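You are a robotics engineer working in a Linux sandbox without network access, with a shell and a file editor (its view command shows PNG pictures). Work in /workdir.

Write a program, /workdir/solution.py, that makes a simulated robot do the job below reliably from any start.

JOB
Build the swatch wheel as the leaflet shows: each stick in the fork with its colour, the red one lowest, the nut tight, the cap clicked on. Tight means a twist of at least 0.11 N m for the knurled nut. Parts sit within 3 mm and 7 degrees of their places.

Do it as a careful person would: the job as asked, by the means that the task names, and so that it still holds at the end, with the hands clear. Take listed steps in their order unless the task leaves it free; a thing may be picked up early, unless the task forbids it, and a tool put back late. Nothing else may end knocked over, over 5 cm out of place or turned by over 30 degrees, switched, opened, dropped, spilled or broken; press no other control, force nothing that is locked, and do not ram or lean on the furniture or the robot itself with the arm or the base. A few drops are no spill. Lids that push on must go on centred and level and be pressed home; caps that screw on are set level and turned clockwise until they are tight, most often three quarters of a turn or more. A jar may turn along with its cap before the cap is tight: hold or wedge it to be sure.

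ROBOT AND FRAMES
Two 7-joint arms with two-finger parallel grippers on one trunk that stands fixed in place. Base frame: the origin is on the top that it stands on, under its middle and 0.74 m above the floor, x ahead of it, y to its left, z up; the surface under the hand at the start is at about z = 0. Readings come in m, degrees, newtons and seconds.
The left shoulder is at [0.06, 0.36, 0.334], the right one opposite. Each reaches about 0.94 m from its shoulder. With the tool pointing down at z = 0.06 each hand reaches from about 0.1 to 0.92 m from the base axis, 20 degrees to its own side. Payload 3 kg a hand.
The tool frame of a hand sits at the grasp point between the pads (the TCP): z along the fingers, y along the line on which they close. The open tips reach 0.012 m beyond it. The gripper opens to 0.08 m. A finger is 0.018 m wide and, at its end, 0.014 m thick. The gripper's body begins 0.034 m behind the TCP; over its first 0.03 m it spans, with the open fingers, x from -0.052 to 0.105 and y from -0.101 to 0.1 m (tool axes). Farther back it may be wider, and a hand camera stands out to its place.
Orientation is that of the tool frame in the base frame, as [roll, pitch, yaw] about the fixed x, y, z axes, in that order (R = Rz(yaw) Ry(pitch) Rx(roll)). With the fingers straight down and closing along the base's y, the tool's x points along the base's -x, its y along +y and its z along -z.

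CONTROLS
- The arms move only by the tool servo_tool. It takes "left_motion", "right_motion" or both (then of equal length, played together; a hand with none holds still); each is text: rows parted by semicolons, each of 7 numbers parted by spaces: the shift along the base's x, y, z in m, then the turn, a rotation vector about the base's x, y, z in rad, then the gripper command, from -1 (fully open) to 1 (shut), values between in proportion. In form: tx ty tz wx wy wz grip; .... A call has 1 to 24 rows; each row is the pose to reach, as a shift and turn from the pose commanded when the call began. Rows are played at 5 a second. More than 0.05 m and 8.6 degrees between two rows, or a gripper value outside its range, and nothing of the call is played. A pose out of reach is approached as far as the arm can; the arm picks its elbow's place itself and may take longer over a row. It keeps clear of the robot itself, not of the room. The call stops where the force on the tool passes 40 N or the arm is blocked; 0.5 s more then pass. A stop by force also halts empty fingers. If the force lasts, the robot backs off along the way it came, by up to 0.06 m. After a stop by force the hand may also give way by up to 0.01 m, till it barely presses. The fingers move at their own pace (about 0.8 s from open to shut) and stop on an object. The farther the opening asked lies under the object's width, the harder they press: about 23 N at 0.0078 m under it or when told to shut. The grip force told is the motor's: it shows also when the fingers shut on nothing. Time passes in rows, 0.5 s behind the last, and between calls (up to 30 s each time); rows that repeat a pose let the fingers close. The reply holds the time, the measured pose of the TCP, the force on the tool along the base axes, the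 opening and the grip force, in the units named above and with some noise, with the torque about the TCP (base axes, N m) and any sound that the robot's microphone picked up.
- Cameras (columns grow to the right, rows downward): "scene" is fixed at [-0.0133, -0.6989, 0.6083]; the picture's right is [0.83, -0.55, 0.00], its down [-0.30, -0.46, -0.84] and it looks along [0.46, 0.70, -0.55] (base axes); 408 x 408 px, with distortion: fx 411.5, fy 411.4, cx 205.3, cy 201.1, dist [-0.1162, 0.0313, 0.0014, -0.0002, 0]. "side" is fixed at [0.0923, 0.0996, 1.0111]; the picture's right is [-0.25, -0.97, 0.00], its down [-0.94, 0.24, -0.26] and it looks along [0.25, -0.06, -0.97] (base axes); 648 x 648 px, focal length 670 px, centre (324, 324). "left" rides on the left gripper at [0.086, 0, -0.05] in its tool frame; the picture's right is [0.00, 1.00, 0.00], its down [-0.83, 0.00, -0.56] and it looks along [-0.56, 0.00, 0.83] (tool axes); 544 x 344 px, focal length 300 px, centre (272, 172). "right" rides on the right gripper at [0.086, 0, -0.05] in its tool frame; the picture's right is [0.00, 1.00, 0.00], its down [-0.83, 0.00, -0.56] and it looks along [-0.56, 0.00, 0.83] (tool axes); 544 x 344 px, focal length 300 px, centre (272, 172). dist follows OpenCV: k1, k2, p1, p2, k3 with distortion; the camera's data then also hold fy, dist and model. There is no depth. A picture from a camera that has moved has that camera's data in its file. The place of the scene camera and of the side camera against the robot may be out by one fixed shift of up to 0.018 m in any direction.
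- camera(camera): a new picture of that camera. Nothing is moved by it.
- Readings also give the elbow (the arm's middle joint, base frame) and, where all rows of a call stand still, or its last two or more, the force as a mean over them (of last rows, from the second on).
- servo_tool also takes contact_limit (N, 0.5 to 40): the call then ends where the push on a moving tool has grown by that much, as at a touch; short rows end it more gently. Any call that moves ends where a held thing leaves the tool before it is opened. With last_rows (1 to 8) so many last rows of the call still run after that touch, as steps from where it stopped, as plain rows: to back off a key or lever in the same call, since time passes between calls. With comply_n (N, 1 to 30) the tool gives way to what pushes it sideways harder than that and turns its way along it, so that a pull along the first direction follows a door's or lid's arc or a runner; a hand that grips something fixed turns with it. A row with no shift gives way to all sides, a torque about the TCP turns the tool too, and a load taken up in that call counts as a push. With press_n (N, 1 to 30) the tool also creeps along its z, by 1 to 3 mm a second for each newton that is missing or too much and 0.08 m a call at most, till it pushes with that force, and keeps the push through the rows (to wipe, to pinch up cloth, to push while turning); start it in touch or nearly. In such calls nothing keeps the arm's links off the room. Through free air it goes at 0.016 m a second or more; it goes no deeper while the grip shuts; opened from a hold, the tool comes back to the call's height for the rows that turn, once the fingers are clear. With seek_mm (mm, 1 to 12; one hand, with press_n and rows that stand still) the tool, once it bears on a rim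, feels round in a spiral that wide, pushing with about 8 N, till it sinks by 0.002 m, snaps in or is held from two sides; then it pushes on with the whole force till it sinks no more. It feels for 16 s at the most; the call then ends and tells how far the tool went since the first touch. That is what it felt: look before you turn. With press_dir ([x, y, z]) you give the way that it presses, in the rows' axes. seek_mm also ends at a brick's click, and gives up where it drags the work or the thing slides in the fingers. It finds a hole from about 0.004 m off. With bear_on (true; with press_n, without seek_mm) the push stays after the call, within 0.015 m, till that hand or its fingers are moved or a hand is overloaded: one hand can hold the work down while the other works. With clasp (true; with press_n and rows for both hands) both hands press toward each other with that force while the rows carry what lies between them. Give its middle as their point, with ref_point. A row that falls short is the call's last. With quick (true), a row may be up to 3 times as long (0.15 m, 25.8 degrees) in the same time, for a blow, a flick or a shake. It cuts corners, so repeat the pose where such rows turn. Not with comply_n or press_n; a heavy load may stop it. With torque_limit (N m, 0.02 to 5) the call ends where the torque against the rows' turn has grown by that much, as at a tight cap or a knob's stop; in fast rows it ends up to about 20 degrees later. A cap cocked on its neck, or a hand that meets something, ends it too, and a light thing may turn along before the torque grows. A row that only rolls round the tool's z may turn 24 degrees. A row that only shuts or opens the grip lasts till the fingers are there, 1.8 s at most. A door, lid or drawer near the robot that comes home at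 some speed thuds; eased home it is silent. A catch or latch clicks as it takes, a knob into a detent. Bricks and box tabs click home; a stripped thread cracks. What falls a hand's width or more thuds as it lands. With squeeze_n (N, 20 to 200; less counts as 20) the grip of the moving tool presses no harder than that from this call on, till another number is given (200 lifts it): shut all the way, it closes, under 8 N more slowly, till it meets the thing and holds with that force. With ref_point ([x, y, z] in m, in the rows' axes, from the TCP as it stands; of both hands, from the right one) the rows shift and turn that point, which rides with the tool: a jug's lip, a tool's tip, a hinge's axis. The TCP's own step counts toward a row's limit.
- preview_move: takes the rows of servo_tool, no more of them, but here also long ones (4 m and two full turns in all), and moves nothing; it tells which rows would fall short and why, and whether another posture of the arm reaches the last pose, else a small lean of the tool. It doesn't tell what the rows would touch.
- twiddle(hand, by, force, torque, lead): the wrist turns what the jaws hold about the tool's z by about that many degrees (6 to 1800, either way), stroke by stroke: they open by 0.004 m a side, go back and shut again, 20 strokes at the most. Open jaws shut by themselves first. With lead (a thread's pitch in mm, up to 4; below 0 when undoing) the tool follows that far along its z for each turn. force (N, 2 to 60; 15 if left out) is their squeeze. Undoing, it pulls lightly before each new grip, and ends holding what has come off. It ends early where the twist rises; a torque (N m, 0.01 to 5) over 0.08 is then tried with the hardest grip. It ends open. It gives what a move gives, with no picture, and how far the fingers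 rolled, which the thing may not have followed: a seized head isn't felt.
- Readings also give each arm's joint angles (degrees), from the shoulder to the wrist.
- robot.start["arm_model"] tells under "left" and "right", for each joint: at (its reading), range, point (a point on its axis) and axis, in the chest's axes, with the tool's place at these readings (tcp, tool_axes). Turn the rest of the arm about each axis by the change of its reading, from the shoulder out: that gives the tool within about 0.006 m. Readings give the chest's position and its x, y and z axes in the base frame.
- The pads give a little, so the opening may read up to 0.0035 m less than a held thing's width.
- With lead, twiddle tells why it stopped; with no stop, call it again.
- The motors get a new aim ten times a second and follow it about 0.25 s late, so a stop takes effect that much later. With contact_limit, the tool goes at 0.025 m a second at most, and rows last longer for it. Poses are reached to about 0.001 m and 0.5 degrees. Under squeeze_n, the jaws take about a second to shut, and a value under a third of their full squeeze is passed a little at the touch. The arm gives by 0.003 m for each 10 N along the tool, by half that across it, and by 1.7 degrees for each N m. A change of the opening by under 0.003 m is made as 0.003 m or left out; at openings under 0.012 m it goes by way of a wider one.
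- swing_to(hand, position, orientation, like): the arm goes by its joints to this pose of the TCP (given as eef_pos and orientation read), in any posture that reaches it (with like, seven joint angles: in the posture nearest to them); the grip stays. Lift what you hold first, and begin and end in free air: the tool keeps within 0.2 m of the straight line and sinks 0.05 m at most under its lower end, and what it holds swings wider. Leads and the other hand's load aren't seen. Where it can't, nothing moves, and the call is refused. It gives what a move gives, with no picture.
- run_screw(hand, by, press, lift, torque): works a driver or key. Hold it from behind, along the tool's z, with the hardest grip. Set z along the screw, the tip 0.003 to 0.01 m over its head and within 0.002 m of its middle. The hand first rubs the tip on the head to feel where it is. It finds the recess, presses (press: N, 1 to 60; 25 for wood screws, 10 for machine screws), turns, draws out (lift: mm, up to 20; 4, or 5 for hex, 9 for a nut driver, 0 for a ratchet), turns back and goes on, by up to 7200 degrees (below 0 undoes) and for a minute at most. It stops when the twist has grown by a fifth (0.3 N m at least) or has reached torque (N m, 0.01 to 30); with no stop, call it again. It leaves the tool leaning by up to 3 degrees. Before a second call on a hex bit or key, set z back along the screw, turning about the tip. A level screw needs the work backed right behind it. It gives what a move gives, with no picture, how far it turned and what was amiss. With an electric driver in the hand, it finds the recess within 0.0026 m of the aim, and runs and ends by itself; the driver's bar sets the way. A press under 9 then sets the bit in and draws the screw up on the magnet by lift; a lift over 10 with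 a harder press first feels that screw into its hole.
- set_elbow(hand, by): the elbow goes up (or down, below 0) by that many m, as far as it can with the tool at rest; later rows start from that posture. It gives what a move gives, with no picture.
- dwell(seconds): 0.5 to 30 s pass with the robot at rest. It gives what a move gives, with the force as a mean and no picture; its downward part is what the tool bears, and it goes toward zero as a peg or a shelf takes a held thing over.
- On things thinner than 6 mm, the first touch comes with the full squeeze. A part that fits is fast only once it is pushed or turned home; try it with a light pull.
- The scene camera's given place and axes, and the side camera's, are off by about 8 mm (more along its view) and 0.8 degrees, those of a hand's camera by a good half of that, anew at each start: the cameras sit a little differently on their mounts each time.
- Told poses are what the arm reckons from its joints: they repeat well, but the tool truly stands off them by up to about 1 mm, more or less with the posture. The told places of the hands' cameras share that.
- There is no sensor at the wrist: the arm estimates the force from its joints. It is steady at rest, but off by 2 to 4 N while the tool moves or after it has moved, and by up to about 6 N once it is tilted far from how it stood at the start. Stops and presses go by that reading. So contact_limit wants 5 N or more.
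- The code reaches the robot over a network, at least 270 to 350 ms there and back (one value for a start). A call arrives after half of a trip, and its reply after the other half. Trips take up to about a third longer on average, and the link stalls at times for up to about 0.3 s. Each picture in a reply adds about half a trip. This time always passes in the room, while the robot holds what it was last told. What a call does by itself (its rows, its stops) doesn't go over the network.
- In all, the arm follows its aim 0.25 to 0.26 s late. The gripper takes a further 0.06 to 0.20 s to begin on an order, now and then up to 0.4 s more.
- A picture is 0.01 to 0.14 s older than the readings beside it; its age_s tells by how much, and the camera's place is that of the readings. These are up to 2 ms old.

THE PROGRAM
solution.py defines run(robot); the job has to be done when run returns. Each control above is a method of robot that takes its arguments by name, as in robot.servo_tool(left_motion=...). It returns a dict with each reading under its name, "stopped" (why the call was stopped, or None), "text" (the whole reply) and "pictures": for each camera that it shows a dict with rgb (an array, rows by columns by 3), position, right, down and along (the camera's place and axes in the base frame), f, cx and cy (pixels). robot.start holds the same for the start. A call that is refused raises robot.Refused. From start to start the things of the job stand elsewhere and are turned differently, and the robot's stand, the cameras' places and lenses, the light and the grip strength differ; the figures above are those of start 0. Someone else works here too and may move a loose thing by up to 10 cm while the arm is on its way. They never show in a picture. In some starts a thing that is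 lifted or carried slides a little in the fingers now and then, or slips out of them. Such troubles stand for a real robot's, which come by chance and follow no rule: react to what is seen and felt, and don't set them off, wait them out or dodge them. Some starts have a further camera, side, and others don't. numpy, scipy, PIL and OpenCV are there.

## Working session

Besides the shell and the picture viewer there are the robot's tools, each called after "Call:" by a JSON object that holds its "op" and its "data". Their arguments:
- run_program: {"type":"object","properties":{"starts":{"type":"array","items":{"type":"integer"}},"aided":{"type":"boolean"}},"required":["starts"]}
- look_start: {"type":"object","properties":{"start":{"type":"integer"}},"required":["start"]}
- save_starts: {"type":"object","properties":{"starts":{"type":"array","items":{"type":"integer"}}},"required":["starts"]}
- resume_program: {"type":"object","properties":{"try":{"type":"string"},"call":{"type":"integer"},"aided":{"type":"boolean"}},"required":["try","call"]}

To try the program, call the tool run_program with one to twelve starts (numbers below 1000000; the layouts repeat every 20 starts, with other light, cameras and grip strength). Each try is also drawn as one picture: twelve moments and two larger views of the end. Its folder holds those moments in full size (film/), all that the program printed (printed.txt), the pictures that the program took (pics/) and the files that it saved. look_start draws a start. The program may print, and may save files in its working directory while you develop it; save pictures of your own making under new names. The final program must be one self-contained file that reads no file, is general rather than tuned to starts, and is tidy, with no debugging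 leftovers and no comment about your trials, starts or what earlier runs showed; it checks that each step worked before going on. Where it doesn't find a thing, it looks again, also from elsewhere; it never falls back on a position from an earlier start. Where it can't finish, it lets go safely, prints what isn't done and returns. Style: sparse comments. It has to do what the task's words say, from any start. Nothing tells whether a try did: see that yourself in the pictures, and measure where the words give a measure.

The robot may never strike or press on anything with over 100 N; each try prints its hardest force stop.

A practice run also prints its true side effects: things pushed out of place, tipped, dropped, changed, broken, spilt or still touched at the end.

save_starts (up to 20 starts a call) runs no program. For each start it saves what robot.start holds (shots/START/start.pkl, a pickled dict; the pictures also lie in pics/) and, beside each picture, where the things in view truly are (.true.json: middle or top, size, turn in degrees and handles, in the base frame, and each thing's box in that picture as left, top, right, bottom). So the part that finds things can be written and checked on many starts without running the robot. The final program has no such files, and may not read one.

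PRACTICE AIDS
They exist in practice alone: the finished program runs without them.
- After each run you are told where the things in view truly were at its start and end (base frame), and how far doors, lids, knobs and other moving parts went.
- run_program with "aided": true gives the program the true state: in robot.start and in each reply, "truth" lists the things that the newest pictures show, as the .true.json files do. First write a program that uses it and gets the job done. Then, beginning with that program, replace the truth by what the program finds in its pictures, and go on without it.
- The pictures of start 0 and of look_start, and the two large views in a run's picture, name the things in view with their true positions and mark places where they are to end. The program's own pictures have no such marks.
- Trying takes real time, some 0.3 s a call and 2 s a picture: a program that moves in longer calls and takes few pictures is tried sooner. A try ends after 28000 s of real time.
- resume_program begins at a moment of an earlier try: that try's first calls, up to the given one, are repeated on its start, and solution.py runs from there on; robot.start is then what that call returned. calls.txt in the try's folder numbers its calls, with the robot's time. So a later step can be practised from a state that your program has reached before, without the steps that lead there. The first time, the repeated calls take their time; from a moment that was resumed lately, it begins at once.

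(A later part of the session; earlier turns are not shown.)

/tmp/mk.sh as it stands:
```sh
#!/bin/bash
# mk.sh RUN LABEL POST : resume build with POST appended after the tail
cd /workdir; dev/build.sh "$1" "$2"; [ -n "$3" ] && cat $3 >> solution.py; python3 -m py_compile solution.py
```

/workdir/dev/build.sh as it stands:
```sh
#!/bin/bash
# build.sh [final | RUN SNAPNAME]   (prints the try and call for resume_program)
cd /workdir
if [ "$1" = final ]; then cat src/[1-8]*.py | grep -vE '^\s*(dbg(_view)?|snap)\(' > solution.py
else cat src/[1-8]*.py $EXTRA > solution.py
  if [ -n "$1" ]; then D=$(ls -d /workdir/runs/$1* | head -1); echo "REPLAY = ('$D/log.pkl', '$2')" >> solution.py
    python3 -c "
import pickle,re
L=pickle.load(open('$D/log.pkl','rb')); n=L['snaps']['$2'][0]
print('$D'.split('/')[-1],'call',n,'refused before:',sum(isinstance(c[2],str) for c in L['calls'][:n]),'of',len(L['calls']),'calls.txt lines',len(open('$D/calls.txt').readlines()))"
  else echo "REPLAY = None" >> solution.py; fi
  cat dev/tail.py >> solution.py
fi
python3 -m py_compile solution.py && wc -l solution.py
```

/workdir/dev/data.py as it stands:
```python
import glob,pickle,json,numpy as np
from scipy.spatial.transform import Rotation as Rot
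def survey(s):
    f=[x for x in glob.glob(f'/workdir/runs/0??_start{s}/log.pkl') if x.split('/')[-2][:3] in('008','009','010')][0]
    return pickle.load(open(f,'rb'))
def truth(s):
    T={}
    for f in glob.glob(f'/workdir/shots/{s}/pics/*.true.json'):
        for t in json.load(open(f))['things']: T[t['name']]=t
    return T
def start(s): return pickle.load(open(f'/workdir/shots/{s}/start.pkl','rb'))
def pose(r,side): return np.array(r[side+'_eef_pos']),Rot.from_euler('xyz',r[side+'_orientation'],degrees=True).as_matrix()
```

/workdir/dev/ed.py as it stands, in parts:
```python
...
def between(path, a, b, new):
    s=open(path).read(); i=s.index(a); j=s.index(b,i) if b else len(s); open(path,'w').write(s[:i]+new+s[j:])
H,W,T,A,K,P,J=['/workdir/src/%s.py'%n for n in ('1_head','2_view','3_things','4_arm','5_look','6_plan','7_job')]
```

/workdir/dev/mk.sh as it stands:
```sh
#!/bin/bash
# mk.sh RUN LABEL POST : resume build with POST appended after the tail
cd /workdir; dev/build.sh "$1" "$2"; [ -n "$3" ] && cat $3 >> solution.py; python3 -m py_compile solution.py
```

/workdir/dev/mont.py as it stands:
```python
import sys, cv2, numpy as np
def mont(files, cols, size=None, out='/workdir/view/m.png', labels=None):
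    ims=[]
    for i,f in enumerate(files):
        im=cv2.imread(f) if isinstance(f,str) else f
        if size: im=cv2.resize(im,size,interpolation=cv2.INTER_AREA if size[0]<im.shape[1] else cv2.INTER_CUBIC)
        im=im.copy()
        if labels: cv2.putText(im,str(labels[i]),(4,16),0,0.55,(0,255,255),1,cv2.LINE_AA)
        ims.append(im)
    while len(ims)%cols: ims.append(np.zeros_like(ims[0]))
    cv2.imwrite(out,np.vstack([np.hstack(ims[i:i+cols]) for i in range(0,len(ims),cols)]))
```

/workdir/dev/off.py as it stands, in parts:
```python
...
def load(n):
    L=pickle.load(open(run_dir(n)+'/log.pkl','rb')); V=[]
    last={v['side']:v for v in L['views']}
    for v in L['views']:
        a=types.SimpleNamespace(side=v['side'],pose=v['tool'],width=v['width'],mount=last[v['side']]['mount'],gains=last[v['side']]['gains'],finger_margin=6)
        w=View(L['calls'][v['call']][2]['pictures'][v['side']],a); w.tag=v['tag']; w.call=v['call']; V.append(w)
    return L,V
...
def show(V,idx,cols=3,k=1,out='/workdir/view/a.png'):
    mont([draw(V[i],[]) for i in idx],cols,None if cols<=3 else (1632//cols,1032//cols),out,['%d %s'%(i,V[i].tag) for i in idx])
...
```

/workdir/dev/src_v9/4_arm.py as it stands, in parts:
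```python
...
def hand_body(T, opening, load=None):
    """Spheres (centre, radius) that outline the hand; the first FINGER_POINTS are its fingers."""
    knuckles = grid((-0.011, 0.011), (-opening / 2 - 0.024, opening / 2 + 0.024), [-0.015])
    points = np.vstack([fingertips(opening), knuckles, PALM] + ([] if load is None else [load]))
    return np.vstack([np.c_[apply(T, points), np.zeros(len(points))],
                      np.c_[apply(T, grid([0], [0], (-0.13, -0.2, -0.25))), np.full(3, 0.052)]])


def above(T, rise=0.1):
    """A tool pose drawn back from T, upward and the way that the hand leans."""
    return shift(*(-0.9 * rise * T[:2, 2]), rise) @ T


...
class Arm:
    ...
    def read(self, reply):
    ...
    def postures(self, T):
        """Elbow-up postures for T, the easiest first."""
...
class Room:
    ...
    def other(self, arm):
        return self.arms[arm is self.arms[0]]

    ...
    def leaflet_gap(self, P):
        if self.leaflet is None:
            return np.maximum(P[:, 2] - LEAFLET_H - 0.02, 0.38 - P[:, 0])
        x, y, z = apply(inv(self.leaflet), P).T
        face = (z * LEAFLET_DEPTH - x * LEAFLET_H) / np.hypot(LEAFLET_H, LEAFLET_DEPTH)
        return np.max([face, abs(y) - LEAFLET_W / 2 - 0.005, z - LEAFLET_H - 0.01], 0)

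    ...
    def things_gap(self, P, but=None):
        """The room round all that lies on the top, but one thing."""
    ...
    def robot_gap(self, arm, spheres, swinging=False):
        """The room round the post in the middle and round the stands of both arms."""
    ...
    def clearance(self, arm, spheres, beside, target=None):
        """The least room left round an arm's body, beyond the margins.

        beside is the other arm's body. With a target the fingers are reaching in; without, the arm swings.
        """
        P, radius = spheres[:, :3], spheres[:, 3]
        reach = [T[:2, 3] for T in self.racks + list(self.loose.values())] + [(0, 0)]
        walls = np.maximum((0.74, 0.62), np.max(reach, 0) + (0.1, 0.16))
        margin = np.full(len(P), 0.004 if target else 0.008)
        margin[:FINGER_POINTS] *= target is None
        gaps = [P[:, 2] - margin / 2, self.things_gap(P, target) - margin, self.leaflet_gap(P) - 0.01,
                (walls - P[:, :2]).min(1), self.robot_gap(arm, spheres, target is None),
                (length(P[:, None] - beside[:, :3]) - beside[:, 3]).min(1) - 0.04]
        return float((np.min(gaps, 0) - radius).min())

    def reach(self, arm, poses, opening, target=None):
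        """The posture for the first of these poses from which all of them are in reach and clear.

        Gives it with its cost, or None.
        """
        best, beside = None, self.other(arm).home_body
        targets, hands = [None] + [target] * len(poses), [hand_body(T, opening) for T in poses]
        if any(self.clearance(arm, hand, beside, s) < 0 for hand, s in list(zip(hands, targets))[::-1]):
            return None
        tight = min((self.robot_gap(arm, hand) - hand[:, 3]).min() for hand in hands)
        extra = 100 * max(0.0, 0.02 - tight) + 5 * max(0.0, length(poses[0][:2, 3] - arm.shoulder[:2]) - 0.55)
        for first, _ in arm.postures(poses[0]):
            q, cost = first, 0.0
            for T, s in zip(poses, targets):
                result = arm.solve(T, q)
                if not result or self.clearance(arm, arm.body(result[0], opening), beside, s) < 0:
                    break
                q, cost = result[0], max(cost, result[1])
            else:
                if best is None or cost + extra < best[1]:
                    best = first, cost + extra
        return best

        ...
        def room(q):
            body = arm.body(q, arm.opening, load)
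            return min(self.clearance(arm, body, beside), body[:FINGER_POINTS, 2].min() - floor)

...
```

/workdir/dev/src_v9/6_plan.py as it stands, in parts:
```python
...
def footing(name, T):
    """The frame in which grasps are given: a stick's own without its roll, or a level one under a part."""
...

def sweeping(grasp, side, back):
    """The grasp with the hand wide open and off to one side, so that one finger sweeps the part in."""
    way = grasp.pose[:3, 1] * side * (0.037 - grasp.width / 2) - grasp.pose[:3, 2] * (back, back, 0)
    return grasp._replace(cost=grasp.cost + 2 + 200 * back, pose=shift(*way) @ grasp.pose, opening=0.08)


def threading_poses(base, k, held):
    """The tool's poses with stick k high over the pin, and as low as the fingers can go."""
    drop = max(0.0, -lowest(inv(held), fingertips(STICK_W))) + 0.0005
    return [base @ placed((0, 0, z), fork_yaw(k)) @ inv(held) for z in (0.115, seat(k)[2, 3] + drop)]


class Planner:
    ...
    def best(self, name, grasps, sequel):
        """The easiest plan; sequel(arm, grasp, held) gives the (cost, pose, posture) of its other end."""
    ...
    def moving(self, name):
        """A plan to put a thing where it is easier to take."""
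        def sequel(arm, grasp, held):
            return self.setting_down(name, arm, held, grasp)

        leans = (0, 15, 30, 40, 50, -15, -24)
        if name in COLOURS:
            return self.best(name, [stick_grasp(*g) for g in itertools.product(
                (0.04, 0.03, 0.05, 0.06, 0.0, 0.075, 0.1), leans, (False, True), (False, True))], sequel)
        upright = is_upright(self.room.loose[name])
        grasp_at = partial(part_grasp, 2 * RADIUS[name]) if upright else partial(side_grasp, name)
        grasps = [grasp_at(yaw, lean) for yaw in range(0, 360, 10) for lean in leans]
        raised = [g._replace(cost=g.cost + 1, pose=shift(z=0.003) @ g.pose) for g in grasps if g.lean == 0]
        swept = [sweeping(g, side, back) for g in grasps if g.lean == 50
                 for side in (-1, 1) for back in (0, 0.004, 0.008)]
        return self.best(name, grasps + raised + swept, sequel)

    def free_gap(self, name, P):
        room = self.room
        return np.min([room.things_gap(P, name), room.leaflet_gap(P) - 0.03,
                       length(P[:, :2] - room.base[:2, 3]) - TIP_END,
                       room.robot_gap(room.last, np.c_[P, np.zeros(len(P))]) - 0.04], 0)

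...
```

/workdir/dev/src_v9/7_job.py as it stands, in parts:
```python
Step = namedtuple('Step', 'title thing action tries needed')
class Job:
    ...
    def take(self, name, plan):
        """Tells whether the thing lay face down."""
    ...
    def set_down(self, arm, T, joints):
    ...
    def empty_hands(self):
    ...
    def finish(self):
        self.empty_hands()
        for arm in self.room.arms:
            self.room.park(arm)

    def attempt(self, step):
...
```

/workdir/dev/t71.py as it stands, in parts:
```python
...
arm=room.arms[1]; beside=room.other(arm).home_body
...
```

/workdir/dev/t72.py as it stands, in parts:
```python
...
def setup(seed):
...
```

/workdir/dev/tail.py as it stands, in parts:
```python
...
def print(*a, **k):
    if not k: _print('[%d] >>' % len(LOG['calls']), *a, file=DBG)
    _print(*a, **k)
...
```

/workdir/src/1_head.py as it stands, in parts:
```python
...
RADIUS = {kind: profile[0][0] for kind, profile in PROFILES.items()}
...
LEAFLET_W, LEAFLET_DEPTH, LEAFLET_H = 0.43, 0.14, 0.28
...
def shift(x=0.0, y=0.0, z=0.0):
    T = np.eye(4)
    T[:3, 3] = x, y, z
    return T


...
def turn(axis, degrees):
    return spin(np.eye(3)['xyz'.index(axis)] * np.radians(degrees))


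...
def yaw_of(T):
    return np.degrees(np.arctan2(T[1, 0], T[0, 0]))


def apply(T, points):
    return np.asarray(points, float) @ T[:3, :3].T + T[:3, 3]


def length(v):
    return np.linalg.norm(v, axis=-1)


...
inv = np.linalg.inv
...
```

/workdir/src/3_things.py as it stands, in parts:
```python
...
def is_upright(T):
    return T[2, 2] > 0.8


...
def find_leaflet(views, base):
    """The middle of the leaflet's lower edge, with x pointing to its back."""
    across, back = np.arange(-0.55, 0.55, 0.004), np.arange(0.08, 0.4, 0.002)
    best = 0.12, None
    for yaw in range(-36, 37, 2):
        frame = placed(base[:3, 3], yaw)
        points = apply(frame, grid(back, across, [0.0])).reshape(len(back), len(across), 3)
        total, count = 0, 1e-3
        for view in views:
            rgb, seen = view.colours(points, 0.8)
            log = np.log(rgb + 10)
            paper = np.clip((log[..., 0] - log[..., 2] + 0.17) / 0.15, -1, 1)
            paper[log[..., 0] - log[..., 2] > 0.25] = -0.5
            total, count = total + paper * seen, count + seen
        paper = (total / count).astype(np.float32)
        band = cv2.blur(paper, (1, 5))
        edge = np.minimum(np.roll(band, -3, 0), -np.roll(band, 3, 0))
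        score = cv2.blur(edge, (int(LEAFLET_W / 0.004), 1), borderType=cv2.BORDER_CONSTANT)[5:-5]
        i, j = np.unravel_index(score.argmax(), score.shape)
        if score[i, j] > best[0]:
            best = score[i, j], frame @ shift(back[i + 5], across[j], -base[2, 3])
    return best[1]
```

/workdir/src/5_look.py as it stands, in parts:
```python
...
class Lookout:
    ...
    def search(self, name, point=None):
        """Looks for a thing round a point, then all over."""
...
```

View /workdir/view/a.png

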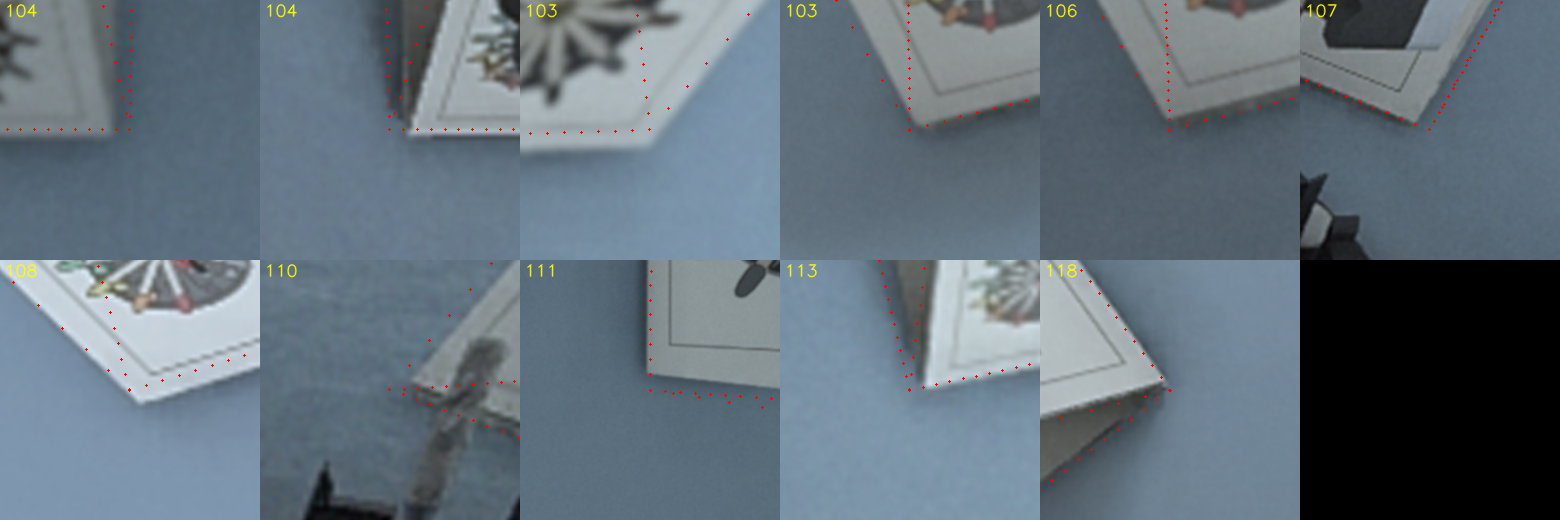

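```bash
cd /workdir && cat dev/ed.py | head -20 && python3 - <<'E'
def sub(f,a,b):
    s=open(f).read(); assert s.count(a)==1,(f,a,s.count(a)); open(f,'w').write(s.replace(a,b))
sub('src/6_plan.py','''def sweeping(grasp, side, back):
    """The grasp with the hand wide open and off to one side, so that one finger sweeps the part in."""
    way = grasp.pose[:3, 1] * side * (0.037 - grasp.width / 2) - grasp.pose[:3, 2] * (back, back, 0)
    return grasp._replace(cost=grasp.cost + 2 + 200 * back, pose=shift(*way) @ grasp.pose, opening=0.08)
''','''def drawn_back(grasp, back):
    """A leaning grasp with only the ends of the fingers on the part."""
    ahead = grasp.pose[:3, 2] * (1, 1, 0)
    return grasp._replace(cost=grasp.cost + 270 * back, pose=shift(*(-back * ahead / length(ahead))) @ grasp.pose)


def sweeping(grasp, side):
    """The grasp with the hand wide open and off to one side, so that one finger sweeps the part in."""
    way = grasp.pose[:3, 1] * side * (0.037 - grasp.width / 2)
    return grasp._replace(cost=grasp.cost + 2, pose=shift(*way) @ grasp.pose, opening=0.08)
''')
sub('src/6_plan.py','''        swept = [sweeping(g, side, back) for g in grasps if g.lean == 50
                 for side in (-1, 1) for back in (0, 0.004, 0.008)]
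        return self.best(name, grasps + raised + swept, sequel)
''','''        short = [drawn_back(g, back) for g in grasps if g.lean in (50, -24) for back in (0.003, 0.006)]
        swept = [sweeping(g, side) for g in grasps + short if g.lean == 50 for side in (-1, 1)]
        return self.best(name, grasps + raised + short + swept, sequel)
''')
sub('src/4_arm.py','''        gaps = [P[:, 2] - margin / 2, self.things_gap(P, target) - margin, self.leaflet_gap(P) - 0.01,
                (walls - P[:, :2]).min(1), self.robot_gap(arm, spheres, target is None),
''','''        gaps = [P[:, 2] - margin / 2, self.things_gap(P, target) - margin,
                self.leaflet_gap(P) - (0.003 if target else 0.01),
                (walls - P[:, :2]).min(1), self.robot_gap(arm, spheres, target is None),
''')
sub('src/4_arm.py','''        extra = 100 * max(0.0, 0.02 - tight) + 5 * max(0.0, length(poses[0][:2, 3] - arm.shoulder[:2]) - 0.55)
''','''        narrow = min((self.leaflet_gap(hand[:, :3]) - hand[:, 3]).min() for hand in hands)
        far = length(poses[0][:2, 3] - arm.shoulder[:2])
        extra = 100 * max(0.0, 0.02 - tight) + 800 * max(0.0, 0.01 - narrow) + 5 * max(0.0, far - 0.55)
''')
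sub('src/4_arm.py','abs(y) - LEAFLET_W / 2 - 0.005, z - LEAFLET_H','abs(y) - LEAFLET_W / 2, z - LEAFLET_H')
sub('src/3_things.py','range(-36, 37, 2)','range(-36, 37)')
E
cd dev; export OMP_NUM_THREADS=1 OPENBLAS_NUM_THREADS=1; python3 t71.py | head -3; timeout 500 python3 t72.py 52 106 155 164 183 184 204 224 230 249 325 375 399 475 520 592 599
```

```text
def sub(path, a, b, n=1):
    s=open(path).read(); assert s.count(a)>=1, (path,a); open(path,'w').write(s.replace(a,b) if n==0 else s.replace(a,b,n))
def between(path, a, b, new):
    s=open(path).read(); i=s.index(a); j=s.index(b,i) if b else len(s); open(path,'w').write(s[:i]+new+s[j:])
H,W,T,A,K,P,J=['/workdir/src/%s.py'%n for n in ('1_head','2_view','3_things','4_arm','5_look','6_plan','7_job')]
-100 [0.021] None r50@6(9.3) 3
-90 [0.021] None r50@6(8.6) 3
-80 [0.021] None r50@6(9.0) 3
10 17 max time 9 sweeps 4
True 52 12 nut [568.0, -9.0] {'things': 82, 'leaf': 20, 'robot': 508} ['l-24@-3(4.0)'] 9
True 106 6 nut [531.0, -129.0] {'things': 81, 'leaf': 22, 'robot': 445} ['l30@0(4.3)'] 4
True 155 15 collar [542.0, 116.0] {'things': 32, 'leaf': 24, 'robot': 460} ['l50@-28(6.9)w'] 6
True 164 4 nut [479.0, -25.0] {'things': 68, 'leaf': 20, 'robot': 419} ['l30@0(4.7)'] 4
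False 183 3 cap [332.0, -188.0] {'things': 13, 'leaf': 155, 'robot': 242} [] 3
False 184 4 washer [34.0, -72.0] {'things': 156, 'leaf': 418, 'robot': 19} [] 3
True 204 4 nut [481.0, -139.0] {'things': 91, 'leaf': 17, 'robot': 396} ['l-24@-6(4.4)'] 5
False 224 4 cap [624.0, -254.0] {'things': 237, 'leaf': 22, 'robot': 494} [] 3
False 230 10 nut [558.0, -108.0] {'things': 109, 'leaf': 17, 'robot': 478} [] 3
True 249 9 nut [576.0, -280.0] {'things': 212, 'leaf': 22, 'robot': 442} ['r50@-25(6.7)w'] 9
True 325 5 collar [517.0, -48.0] {'things': 104, 'leaf': 15, 'robot': 459} ['l50@-11(8.2)w'] 5
True 375 15 washer [627.0, 120.0] {'things': 111, 'leaf': 29, 'robot': 536} ['l50@0(7.1)'] 5
False 399 19 nut [17.0, -270.0] {'things': 158, 'leaf': 456, 'robot': 20} [] 3
True 475 15 washer [545.0, 116.0] {'things': 49, 'leaf': 24, 'robot': 463} ['l50@-24(10.7)w'] 5
False 520 0 washer [100.0, 263.0] {'things': 151, 'leaf': 365, 'robot': 25} [] 4
True 592 12 washer [561.0, 88.0] {'things': 80, 'leaf': 17, 'robot': 490} ['l-24@-6(4.6)'] 4
False 599 19 nut [80.0, -261.0] {'things': 123, 'leaf': 399, 'robot': 21} [] 3
```

```bash
cd /workdir/dev && cat > t74.py <<'E'
from t72 import *
for seed in map(int,sys.argv[1:]):
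    job,name,p,g=setup(seed); room=job.room; print(seed,name,p,yaw_of(room.leaflet),room.loose[name][:3,2])
    got=[]
    job.planner.best=lambda n,gr,s:got.extend(gr)
    job.planner.moving(name); rows=[]
    for gr in got:
        T=footing(name,room.loose[name])@gr.pose; sph=hand_body(T,gr.opening); Pp,radius=sph[:,:3],sph[:,3]
        for arm in room.arms:
            m=np.full(len(Pp),.004); m[:22]=0
            d=dict(top=Pp[:,2]-m/2+.001,things=room.things_gap(Pp,name)-m,leaf=room.leaflet_gap(Pp)-.003,robot=room.robot_gap(arm,sph))
            d={k:(round(float((v-radius).min())*1e3,1),int((v-radius).argmin())) for k,v in d.items()}
            rows.append((min(v[0] for v in d.values()),arm.side,gr.lean,round(yaw_of(T)),gr.opening,round(gr.cost,1),d,T))
    for r in sorted(rows,key=lambda r:-r[0])[:5]:
        arm=room.arms[r[1]=='right']; print(r[:-1],[round(c,1) for q,c in arm.postures(r[-1])],round(room.clearance(arm,hand_body(above(r[-1]),r[4]),room.other(arm).home_body)*1e3))
E
python3 t74.py 230 183 520 599 184
```

```text
230 nut [ 0.56 -0.11  0.  ] -6.000000000000001 [0. 0. 1.]
(-0.0, 'left', -24, 180, 0.039, 1.8, {'top': (3.0, 12), 'things': (-0.0, 175), 'leaf': (1.0, 5), 'robot': (289.9, 182)}) [0.2] 49
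(-0.0, 'right', -24, 180, 0.039, 1.8, {'top': (3.0, 12), 'things': (-0.0, 175), 'leaf': (1.0, 5), 'robot': (297.9, 182)}) [0.2] 49
(-0.1, 'left', 40, -10, 0.039, 1.6, {'top': (3.0, 0), 'things': (12.6, 180), 'leaf': (-0.1, 17), 'robot': (265.8, 182)}) [0.6, 1.4] 48
(-0.1, 'right', 40, -10, 0.039, 1.6, {'top': (3.0, 0), 'things': (12.6, 180), 'leaf': (-0.1, 17), 'robot': (265.8, 182)}) [1.0, 2.0] 48
(-0.5, 'left', 30, -10, 0.039, 1.2, {'top': (3.0, 0), 'things': (25.5, 180), 'leaf': (-0.5, 17), 'robot': (290.4, 182)}) [0.3] 65
183 cap [ 0.33 -0.19  0.  ] 2.0 [ 0.85 -0.53  0.  ]
(-0.2, 'left', 50, -12, 0.08, np.float64(6.9), {'top': (3.0, 0), 'things': (-0.2, 90), 'leaf': (139.9, 17), 'robot': (39.1, 182)}) [1.2, 1.3] -50
(-0.2, 'right', 50, -12, 0.08, np.float64(6.9), {'top': (3.0, 0), 'things': (-0.2, 90), 'leaf': (139.9, 17), 'robot': (47.1, 182)}) [2.4] 20
(-1.0, 'left', 0, -52, np.float64(0.03531166922661637), np.float64(2.3), {'top': (6.0, 12), 'things': (-1.0, 15), 'leaf': (87.9, 90), 'robot': (110.7, 133)}) [0.0] 43
(-1.0, 'right', 0, -52, np.float64(0.03531166922661637), np.float64(2.3), {'top': (6.0, 12), 'things': (-1.0, 15), 'leaf': (87.9, 90), 'robot': (125.7, 133)}) [0.2] 43
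(-1.0, 'left', 0, 128, np.float64(0.03531166922661636), np.float64(2.3), {'top': (6.0, 12), 'things': (-1.0, 7), 'leaf': (87.9, 38), 'robot': (110.7, 136)}) [0.0] 43
520 washer [0.1  0.26 0.  ] 2.0 [0. 0. 1.]
(0.0, 'left', 50, 70, 0.08, 5.6, {'top': (3.0, 0), 'things': (66.8, 106), 'leaf': (280.0, 38), 'robot': (0.0, 182)}) [1.3] -35
(-0.1, 'left', 50, 150, 0.08, 5.6, {'top': (3.0, 0), 'things': (34.3, 132), 'leaf': (245.5, 182), 'robot': (-0.1, 172)}) [1.2] 49
(-0.5, 'left', 50, 70, 0.08, 4.8, {'top': (3.0, 0), 'things': (64.9, 106), 'leaf': (279.0, 38), 'robot': (-0.5, 170)}) [1.4] -34
(-1.0, 'left', 50, 160, 0.08, 5.6, {'top': (3.0, 0), 'things': (30.7, 180), 'leaf': (228.2, 182), 'robot': (-1.0, 106)}) [1.4] 44
(-1.3, 'left', 50, 80, 0.08, 5.6, {'top': (3.0, 0), 'things': (51.4, 106), 'leaf': (267.7, 38), 'robot': (-1.3, 170)}) [1.1] 11
599 nut [ 0.08 -0.26  0.  ] 2.0 [0. 0. 1.]
(-3.1, 'right', 50, -140, 0.08, 5.6, {'top': (3.0, 0), 'things': (29.0, 180), 'leaf': (292.4, 182), 'robot': (-3.1, 170)}) [1.4] 37
(-5.0, 'right', 50, -150, 0.08, 5.6, {'top': (3.0, 0), 'things': (24.2, 180), 'leaf': (272.4, 182), 'robot': (-5.0, 90)}) [1.7] 38
(-5.1, 'right', 50, -140, 0.08, 4.8, {'top': (3.0, 0), 'things': (31.2, 181), 'leaf': (294.5, 182), 'robot': (-5.1, 170)}) [1.5] 36
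(-5.6, 'right', 50, -130, 0.08, 5.6, {'top': (3.0, 0), 'things': (32.0, 180), 'leaf': (305.6, 109), 'robot': (-5.6, 170)}) [1.2] 34
(-7.0, 'right', 50, -140, 0.08, 4.0, {'top': (3.0, 0), 'things': (31.2, 181), 'leaf': (296.6, 182), 'robot': (-7.0, 170)}) [1.7] 38
184 washer [ 0.03 -0.07  0.  ] 0.0 [0. 0. 1.]
(3.0, 'left', 50, 130, 0.04, 2.8, {'top': (3.0, 0), 'things': (27.2, 180), 'leaf': (310.1, 133), 'robot': (4.5, 12)}) [0.1] -70
(3.0, 'right', 50, 130, 0.04, 2.8, {'top': (3.0, 0), 'things': (27.2, 180), 'leaf': (310.1, 133), 'robot': (4.5, 12)}) [3.2] -7
(3.0, 'left', 50, 130, 0.04, 3.6, {'top': (3.0, 0), 'things': (27.2, 180), 'leaf': (308.4, 133), 'robot': (6.7, 182)}) [0.1] -72
(3.0, 'right', 50, 130, 0.04, 3.6, {'top': (3.0, 0), 'things': (27.2, 180), 'leaf': (308.4, 133), 'robot': (7.5, 12)}) [3.3] -6
(3.0, 'right', 50, 120, 0.08, 4.0, {'top': (3.0, 0), 'things': (27.2, 180), 'leaf': (296.5, 133), 'robot': (4.1, 172)}) [3.5] -29
```

```bash
cd /workdir && python3 - <<'E'
import sys; sys.path.insert(0,'dev')
from ed import *
between(P,'''        upright = is_upright(self.room.loose[name])
        grasp_at''','''    def free_gap''','''        upright = is_upright(self.room.loose[name])
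        return (self.best(name, part_grasps(name, upright, 10, leans), sequel) or
                self.best(name, part_grasps(name, upright, 5, leans + (35, 45, -20, -30)), sequel))

''')
sub(P,'''def threading_poses(''','''def part_grasps(kind, upright, step, leans):
    """Grasps from all round a part: plain ones, and those for tight places."""
    grasp_at = partial(part_grasp, 2 * RADIUS[kind]) if upright else partial(side_grasp, kind)
    plain = [grasp_at(yaw, lean) for yaw in range(0, 360, step) for lean in leans]
    slim = [g._replace(cost=g.cost + 1, pose=shift(z=0.003) @ g.pose, opening=g.width + 0.008)
            for g in plain if g.lean == 0]
    backs = (0.003, 0.006) if upright else (0.003, 0.006, 0.009)
    short = [drawn_back(g, back) for g in plain if not -20 < g.lean < 45 for back in backs]
    return plain + slim + short + [sweeping(g, side) for g in plain + short if g.lean == 50 for side in (-1, 1)]


def threading_poses(''')
E
cd dev; export OMP_NUM_THREADS=1 OPENBLAS_NUM_THREADS=1; python3 t71.py | head -3; timeout 500 python3 t72.py 52 106 155 164 183 184 204 224 230 249 325 375 399 475 520 592 599
```

```text
-100 [0.021] None r50@9(7.7) 6
-90 [0.021] None r50@9(7.0) 5
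-80 [0.021] None r50@9(7.4) 5
13 17 max time 21 sweeps 6
True 52 12 nut [568.0, -9.0] {'things': 82, 'leaf': 20, 'robot': 508} ['l-24@-3(4.0)'] 11
True 106 6 nut [531.0, -129.0] {'things': 81, 'leaf': 22, 'robot': 445} ['l30@0(4.3)'] 4
True 155 15 collar [542.0, 116.0] {'things': 32, 'leaf': 24, 'robot': 460} ['l50@-28(6.9)w'] 7
True 164 4 nut [479.0, -25.0] {'things': 68, 'leaf': 20, 'robot': 419} ['l30@0(4.7)'] 4
False 183 3 cap [332.0, -188.0] {'things': 13, 'leaf': 155, 'robot': 242} [] 21
False 184 4 washer [34.0, -72.0] {'things': 156, 'leaf': 418, 'robot': 19} [] 15
True 204 4 nut [481.0, -139.0] {'things': 91, 'leaf': 17, 'robot': 396} ['l-24@-6(4.4)'] 6
True 224 4 cap [624.0, -254.0] {'things': 237, 'leaf': 22, 'robot': 494} ['r50@9(11.1)w', 'r-22@2(0.6)'] 7
True 230 10 nut [558.0, -108.0] {'things': 109, 'leaf': 17, 'robot': 478} ['l45@-6(5.3)'] 16
True 249 9 nut [576.0, -280.0] {'things': 212, 'leaf': 22, 'robot': 442} ['r50@-25(6.7)w'] 9
True 325 5 collar [517.0, -48.0] {'things': 104, 'leaf': 15, 'robot': 459} ['l50@-11(8.2)w'] 4
True 375 15 washer [627.0, 120.0] {'things': 111, 'leaf': 29, 'robot': 536} ['l50@0(7.1)'] 5
False 399 19 nut [17.0, -270.0] {'things': 158, 'leaf': 456, 'robot': 20} [] 13
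True 475 15 washer [545.0, 116.0] {'things': 49, 'leaf': 24, 'robot': 463} ['l50@-24(10.7)w'] 5
True 520 0 washer [100.0, 263.0] {'things': 151, 'leaf': 365, 'robot': 25} ['l50@-5(8.8)w'] 14
True 592 12 washer [561.0, 88.0] {'things': 80, 'leaf': 17, 'robot': 490} ['l-24@-6(4.6)'] 4
False 599 19 nut [80.0, -261.0] {'things': 123, 'leaf': 399, 'robot': 21} [] 13
```

```bash
cd /workdir && dev/build.sh
```

```text
2023 solution.py
```

Call:
{"op": "run_program", "data": {"starts": [224], "aided": false}}

```text
start 224: the program ran to its end; ended at 1162 s after 592 calls; force stops 0; side effects: none; picture: runs/056_start224/film.png
truly, at the start (base frame, m): hub collar middle [0.193, -0.135, 0.006], turned 107.0 degrees; red display stick middle [0.314, 0.178, 0.018], turned -16.0 degrees; orange display stick middle [0.284, -0.283, 0.018], turned 33.0 degrees; yellow display stick middle [0.341, 0.271, 0.018], turned -16.0 degrees; green display stick middle [0.296, 0.117, 0.018], turned -16.0 degrees; teal display stick middle [0.319, -0.336, 0.018], turned 33.0 degrees; blue display stick middle [0.323, 0.209, 0.018], turned -16.0 degrees; purple display stick middle [0.267, -0.256, 0.018], turned 33.0 degrees; pink display stick middle [0.354, -0.39, 0.018], turned 33.0 degrees; white display stick middle [0.305, 0.148, 0.018], turned -16.0 degrees; beige display stick middle [0.301, -0.309, 0.018], turned 33.0 degrees; brown display stick middle [0.332, 0.24, 0.018], turned -16.0 degrees; grey display stick middle [0.287, 0.086, 0.018], turned -16.0 degrees; black display stick middle [0.336, -0.363, 0.018], turned 33.0 degrees; hub washer middle [0.114, -0.025, 0.004], turned -163.0 degrees; knurled nut middle [0.452, -0.068, 0.006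], turned 48.0 degrees
truly, at the end (base frame, m): hub collar middle [0.32, -0.05, 0.018], turned 86.0 degrees; red display stick middle [0.264, -0.05, 0.026], turned -180.0 degrees; orange display stick middle [0.27, -0.024, 0.028], turned 152.0 degrees; yellow display stick middle [0.288, -0.004, 0.03], turned 125.0 degrees; green display stick middle [0.313, 0.005, 0.032], turned 97.0 degrees; teal display stick middle [0.339, 0.002, 0.034], turned 69.0 degrees; blue display stick middle [0.362, -0.013, 0.037], turned 42.0 degrees; purple display stick middle [0.374, -0.037, 0.039], turned 14.0 degrees; pink display stick middle [0.373, -0.063, 0.041], turned -14.0 degrees; white display stick middle [0.362, -0.086, 0.043], turned -41.0 degrees; beige display stick middle [0.339, -0.101, 0.045], turned -69.0 degrees; brown display stick middle [0.313, -0.105, 0.047], turned -97.0 degrees; grey display stick middle [0.287, -0.096, 0.049], turned -125.0 degrees; black display stick middle [0.271, -0.075, 0.051], turned -152.0 degrees; hub washer middle [0.32, -0.05, 0.053], turned 86.0 degrees; knurled nut middle [0.32, -0.05, 0.065], turned 49.0 degrees
The swatch wheel is built.
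calls 592 views 149 cpu 79
```

```bash
cd /workdir && awk '/STEP ready cap/,/STEP collar/' runs/056_start224/dbg.txt | grep -vE '^\[[0-9]+\] +[lr] ' | cut -c1-200 | head -50; grep -n "found" runs/056_start224/dbg.txt | head -2 | cut -c1-100; grep -o "cap \[[^]]*\]" runs/056_start224/dbg.txt | head -2
```

```text
[88] ==== STEP ready cap
[94] view 22 view_from
[95] route 2
[99] view 23 view_from
[99] examine cap (array([ 549.44, -299.29,    7.76]), array([ 0.36, -0.93, -0.  ])) [0.73 0.47 0.46 0.74 0.45 0.45]
[99] PLAN cap right 0.53 lean -22 [ 2.   0.  16.5] False [  -6.91   18.2     4.22  128.82   26.76   45.49 -134.81] [-28.33  22.51   6.06 126.17  47.25  63.62  33.48]
[100] route 3
[105] view 24 take
[105] part cap [ 549.46 -298.48    7.79] [0.02 0.81 0.03] 0.8415
[107] view 25 take
[107] part cap [ 549.7  -298.84    8.36] [ 0.24 -0.36  0.56] 0.7675
[120] view 26 view_from
[124] view 27 view_from
[128] view 28 view_from
[128] examine cap (array([ 537.87, -373.37,    0.41]), array([-0., -0.,  1.])) [0.8  0.45 0.42 0.8  0.45 0.47 0.8  0.48 0.45]
[128] ==== STEP collar
98:[73] found 0 collar [ 194. -135.   -0.] washer [114. -25.  -0.] nut [452. -68.  -0.] cap [ 550. -
cap [ 550. -299.    8.]
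cap [ 549.46 -298.48    7.79]
```

```bash
cd /workdir && grep -n camera runs/055_start224/calls.txt | sed -n 20,30p | tr '\n' ';'; echo; ls runs/055_start224/pics/*.png | xargs -n1 basename | sed -n 24,34p | tr '\n' ' '
cat > dev/x12.py <<'E'

STEPS = 1
_init2 = None
_build = Job.build
def build(self):
    r = self.robot.dwell(seconds=0.5)
    for a in self.room.arms:
        a.read(r); a.aim = a.pose.copy(); a.opening = 0.08
    self.room.parked.clear()
    _build(self)
Job.build = build
E
dev/mk.sh 056_start224 "ready cap" dev/x12.py
```

```text
73:73 139.8 s camera;76:76 154.5 s camera;78:78 156.4 s camera;94:94 185.2 s camera;99:99 195.5 s camera;104:104 209.4 s camera;108:108 217.0 s camera;113:113 227.2 s camera;118:118 234.8 s camera;125:125 252.4 s camera;127:127 254.3 s camera;
091_left.png 095_left.png 097_left.png 116_right.png 122_right.png 128_right.png 132_right.png 138_right.png 144_right.png 152_left.png 154_left.png 056_start224 call 88 refused before: 0 of 592 calls.txt lines 592
2023 solution.py
```

Call:
{"op": "resume_program", "data": {"try": "055_start224", "call": 99, "aided": false}}

```text
start 224: the program ran to its end; ended at 341 s after 71 calls; force stops 0; side effects: none; picture: runs/057_start224/film.png
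truly, at the start (base frame, m): hub collar middle [0.193, -0.135, 0.006], turned 107.0 degrees; red display stick middle [0.314, 0.178, 0.018], turned -16.0 degrees; orange display stick middle [0.284, -0.283, 0.018], turned 33.0 degrees; yellow display stick middle [0.341, 0.271, 0.018], turned -16.0 degrees; green display stick middle [0.296, 0.117, 0.018], turned -16.0 degrees; teal display stick middle [0.319, -0.336, 0.018], turned 33.0 degrees; blue display stick middle [0.323, 0.209, 0.018], turned -16.0 degrees; purple display stick middle [0.267, -0.256, 0.018], turned 33.0 degrees; pink display stick middle [0.354, -0.39, 0.018], turned 33.0 degrees; white display stick middle [0.305, 0.148, 0.018], turned -16.0 degrees; beige display stick middle [0.301, -0.309, 0.018], turned 33.0 degrees; brown display stick middle [0.332, 0.24, 0.018], turned -16.0 degrees; grey display stick middle [0.287, 0.086, 0.018], turned -16.0 degrees; black display stick middle [0.336, -0.363, 0.018], turned 33.0 degrees; hub washer middle [0.114, -0.025, 0.004], turned -163.0 degrees; knurled nut middle [0.452, -0.068, 0.006], turned 48.0 degrees
truly, at the end (base frame, m): hub collar middle [0.193, -0.135, 0.006], turned 107.0 degrees; red display stick middle [0.314, 0.178, 0.018], turned -16.0 degrees; orange display stick middle [0.284, -0.283, 0.018], turned 33.0 degrees; yellow display stick middle [0.341, 0.271, 0.018], turned -16.0 degrees; green display stick middle [0.296, 0.117, 0.018], turned -16.0 degrees; teal display stick middle [0.319, -0.336, 0.018], turned 33.0 degrees; blue display stick middle [0.323, 0.209, 0.018], turned -16.0 degrees; purple display stick middle [0.267, -0.256, 0.018], turned 33.0 degrees; pink display stick middle [0.354, -0.39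, 0.018], turned 33.0 degrees; white display stick middle [0.305, 0.148, 0.018], turned -16.0 degrees; beige display stick middle [0.301, -0.309, 0.018], turned 33.0 degrees; brown display stick middle [0.332, 0.24, 0.018], turned -16.0 degrees; grey display stick middle [0.287, 0.086, 0.018], turned -16.0 degrees; black display stick middle [0.336, -0.363, 0.018], turned 33.0 degrees; hub washer middle [0.179, 0.03, 0.004], turned -98.0 degrees; knurled nut middle [0.452, -0.068, 0.006], turned 48.0 degrees
The swatch wheel is built.
calls 159 views 34 cpu 13
```

```bash
cd /workdir && cat runs/057_start224/dbg.txt | grep -vE '^\[[0-9]+\] +[lr] .*\] $' | cut -c1-220 | head -50; cd dev; python3 - <<'E'
from off import *
L,V=load('057'); show(V,range(22,min(34,len(V))),3)
E
```

```text
[89] ==== STEP ready cap
[91] route 2
[95] view 22 view_from
[96] route 2
[100] view 23 view_from
[100] examine cap (array([ 609.4 , -253.73,    7.55]), array([-0.17, -0.99,  0.  ])) [0.7  0.47 0.42 0.7  0.39 0.4 ]
[100] PLAN cap right 5.76 lean 50 [ 8.86  1.56 16.61] False [-18.97  28.03   8.6  118.59  53.94  60.49  39.58] [-28.89  26.87   7.14 119.76  47.18  66.06  35.31]
[101] route 3
[106] view 24 take
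[106] part cap [ 609.02 -253.82    7.54] [-0.39 -0.09 -0.01] 0.8341
[108] view 25 take
[108] part cap [ 608.91 -253.8     7.59] [-0.11  0.02  0.05] 0.7222
[121] view 26 view_from
[125] view 27 view_from
[129] view 28 view_from
[129] examine cap (array([ 572.63, -347.56,    7.51]), array([-0., -1., -0.])) [0.86 0.49 0.49 0.86 0.54 0.43 0.86 0.53 0.5 ]
[129] PLAN cap right 0.5 lean -22 [ 2.   0.  16.5] False [ -13.28   17.49    5.26  130.98   32.81   39.59 -124.99] [-28.    25.92   6.96 120.67  46.57  64.22  36.05]
[133] view 29 take
[133] part cap [ 572.6  -346.95    7.51] [-0.03  0.61  0.  ] 0.8601
[135] view 30 take
[135] part cap [ 572.78 -346.65    7.85] [0.17 0.3  0.34] 0.7499
[148] view 31 view_from
[152] view 32 view_from
[156] view 33 view_from
[156] examine cap (array([ 572.92, -364.4 ,    0.42]), array([-0.,  0.,  1.])) [0.78 0.49 0.45 0.78 0.49 0.44 0.78 0.49 0.45]
[156] ==== STEP end
[159] >> The swatch wheel is built.
```

View /workdir/view/a.png

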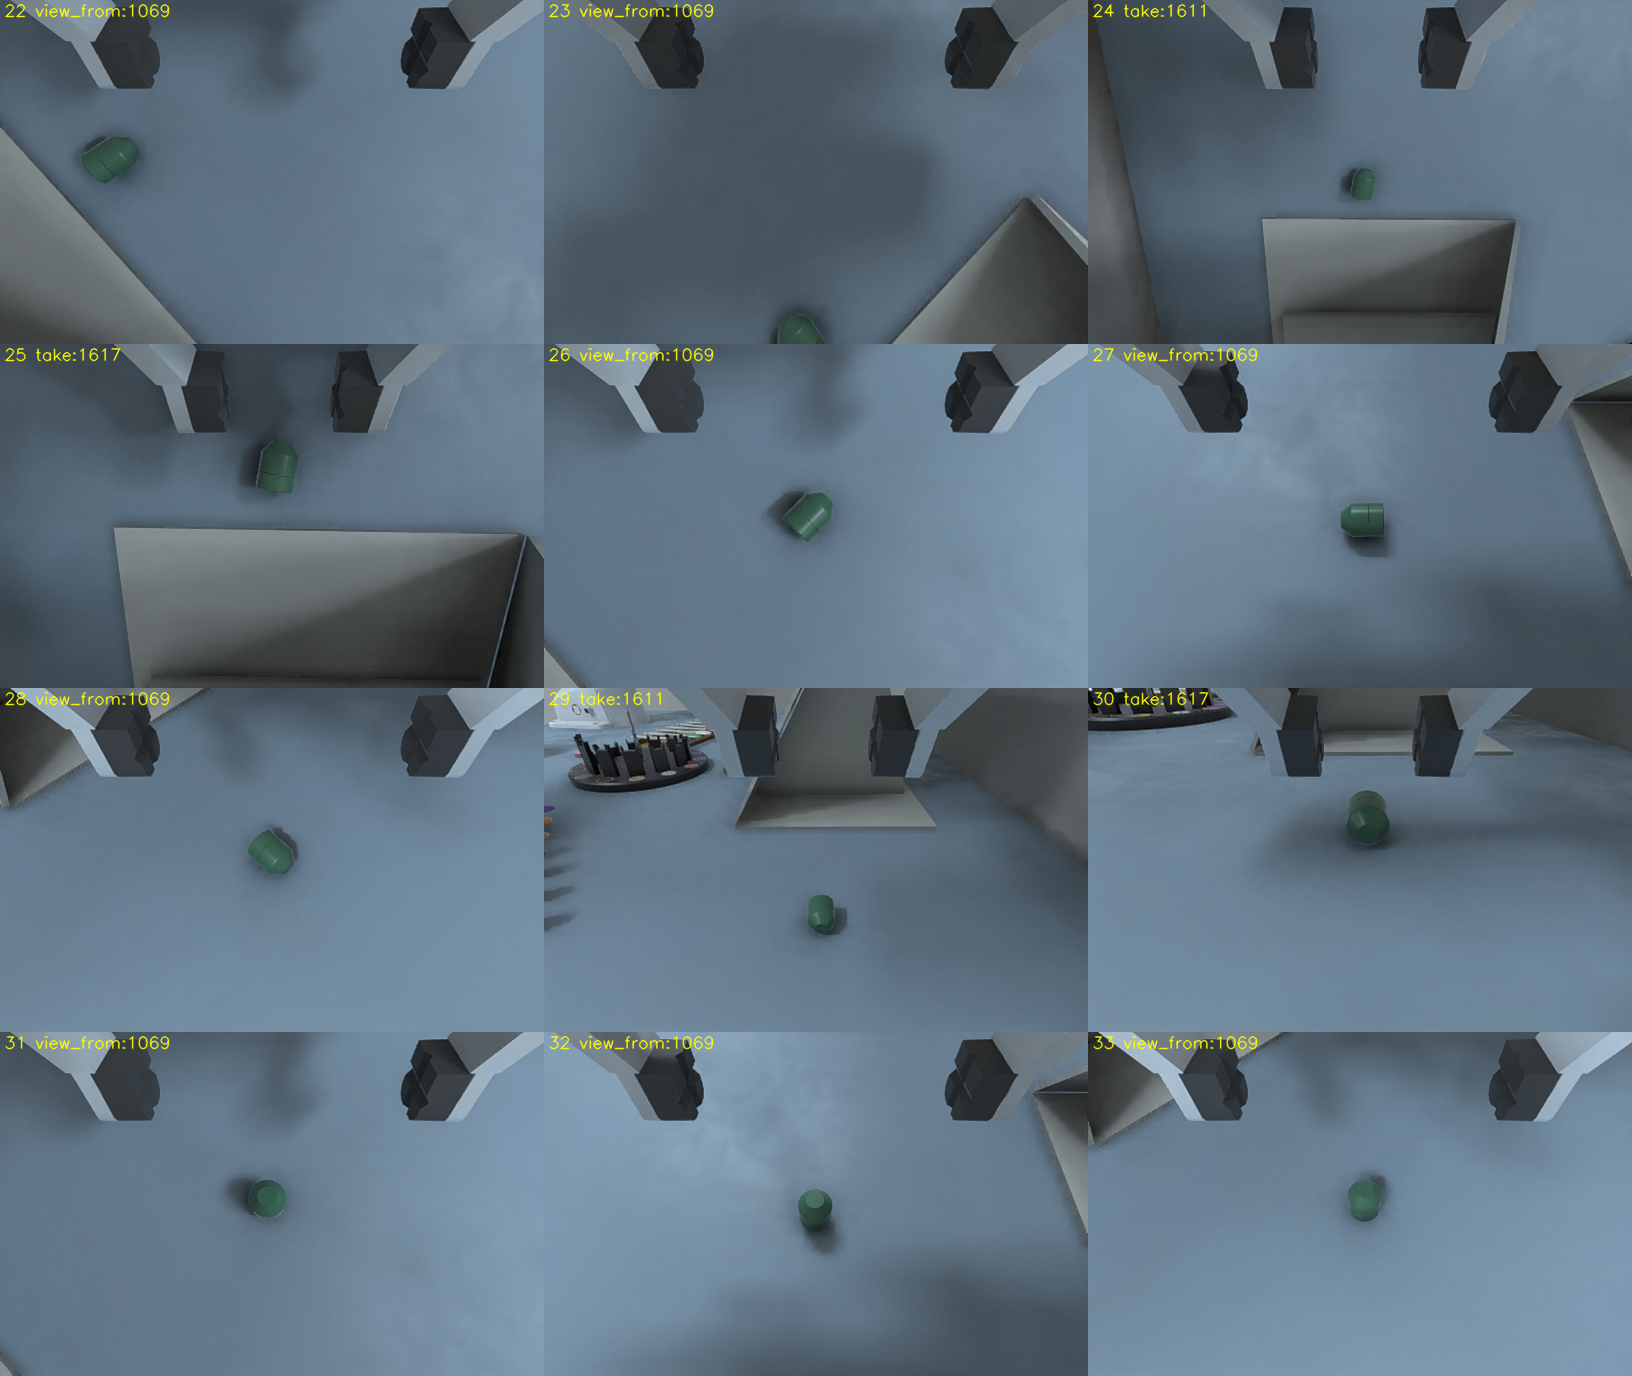

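```bash
cd /workdir && cat > dev/x13.py <<'E'

def build(self):
    room, P = self.room, self.planner
    for name, at in (('nut', (-0.017, -0.12)), ('washer', (-0.017, -0.17)), ('collar', (-0.016, -0.03)), ('washer', (0.1, -0.239))):
        try:
            here, target = room.loose[name], shift(*apply(room.leaflet, (*at, 0))[:2])
            room.loose[name] = target
            grasps = [g for g in part_grasps(name, True, 10, (30, 40, 45, 50, -24)) if g.opening < 0.07]
            end = P.best(name, grasps, lambda arm, g, held: (0, None, None))
            room.loose[name] = here
            dbg('TEST', name, end.arm.side, end.grasp.lean, end.grasp.pose[:3, 3] * 1e3)
            T = target @ end.grasp.pose
            turned = [end.grasp._replace(pose=turn('z', y) @ end.grasp.pose, cost=0) for y in range(0, 360, 20)]
            plan = P.best(name, turned, lambda arm, g, held: (0, None, None) if arm is end.arm else None)
            self.take(name, plan)
            self.set_down(end.arm, T, end.pick)
            self.lookout.search(name, target[:3, 3])
            print(name, 'laid at', apply(inv(room.leaflet), room.loose[name][:3, 3]) * 1e3)
            ok = self.attempt(Step('lay the %s ready' % name, name, partial(self.make_ready, name), 3, False))
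            self.lookout.search(name, room.loose[name][:3, 3])
            print(name, ok, 'now at', apply(inv(room.leaflet), room.loose[name][:3, 3]) * 1e3, room.loose[name][2, 2])
        except Trouble as t:
            print('test trouble', t); self.empty_hands()
    self.finish()
Job.build = build
E
dev/mk.sh 056_start224 "collar" dev/x13.py
```

```text
056_start224 call 128 refused before: 0 of 592 calls.txt lines 592
2023 solution.py
```

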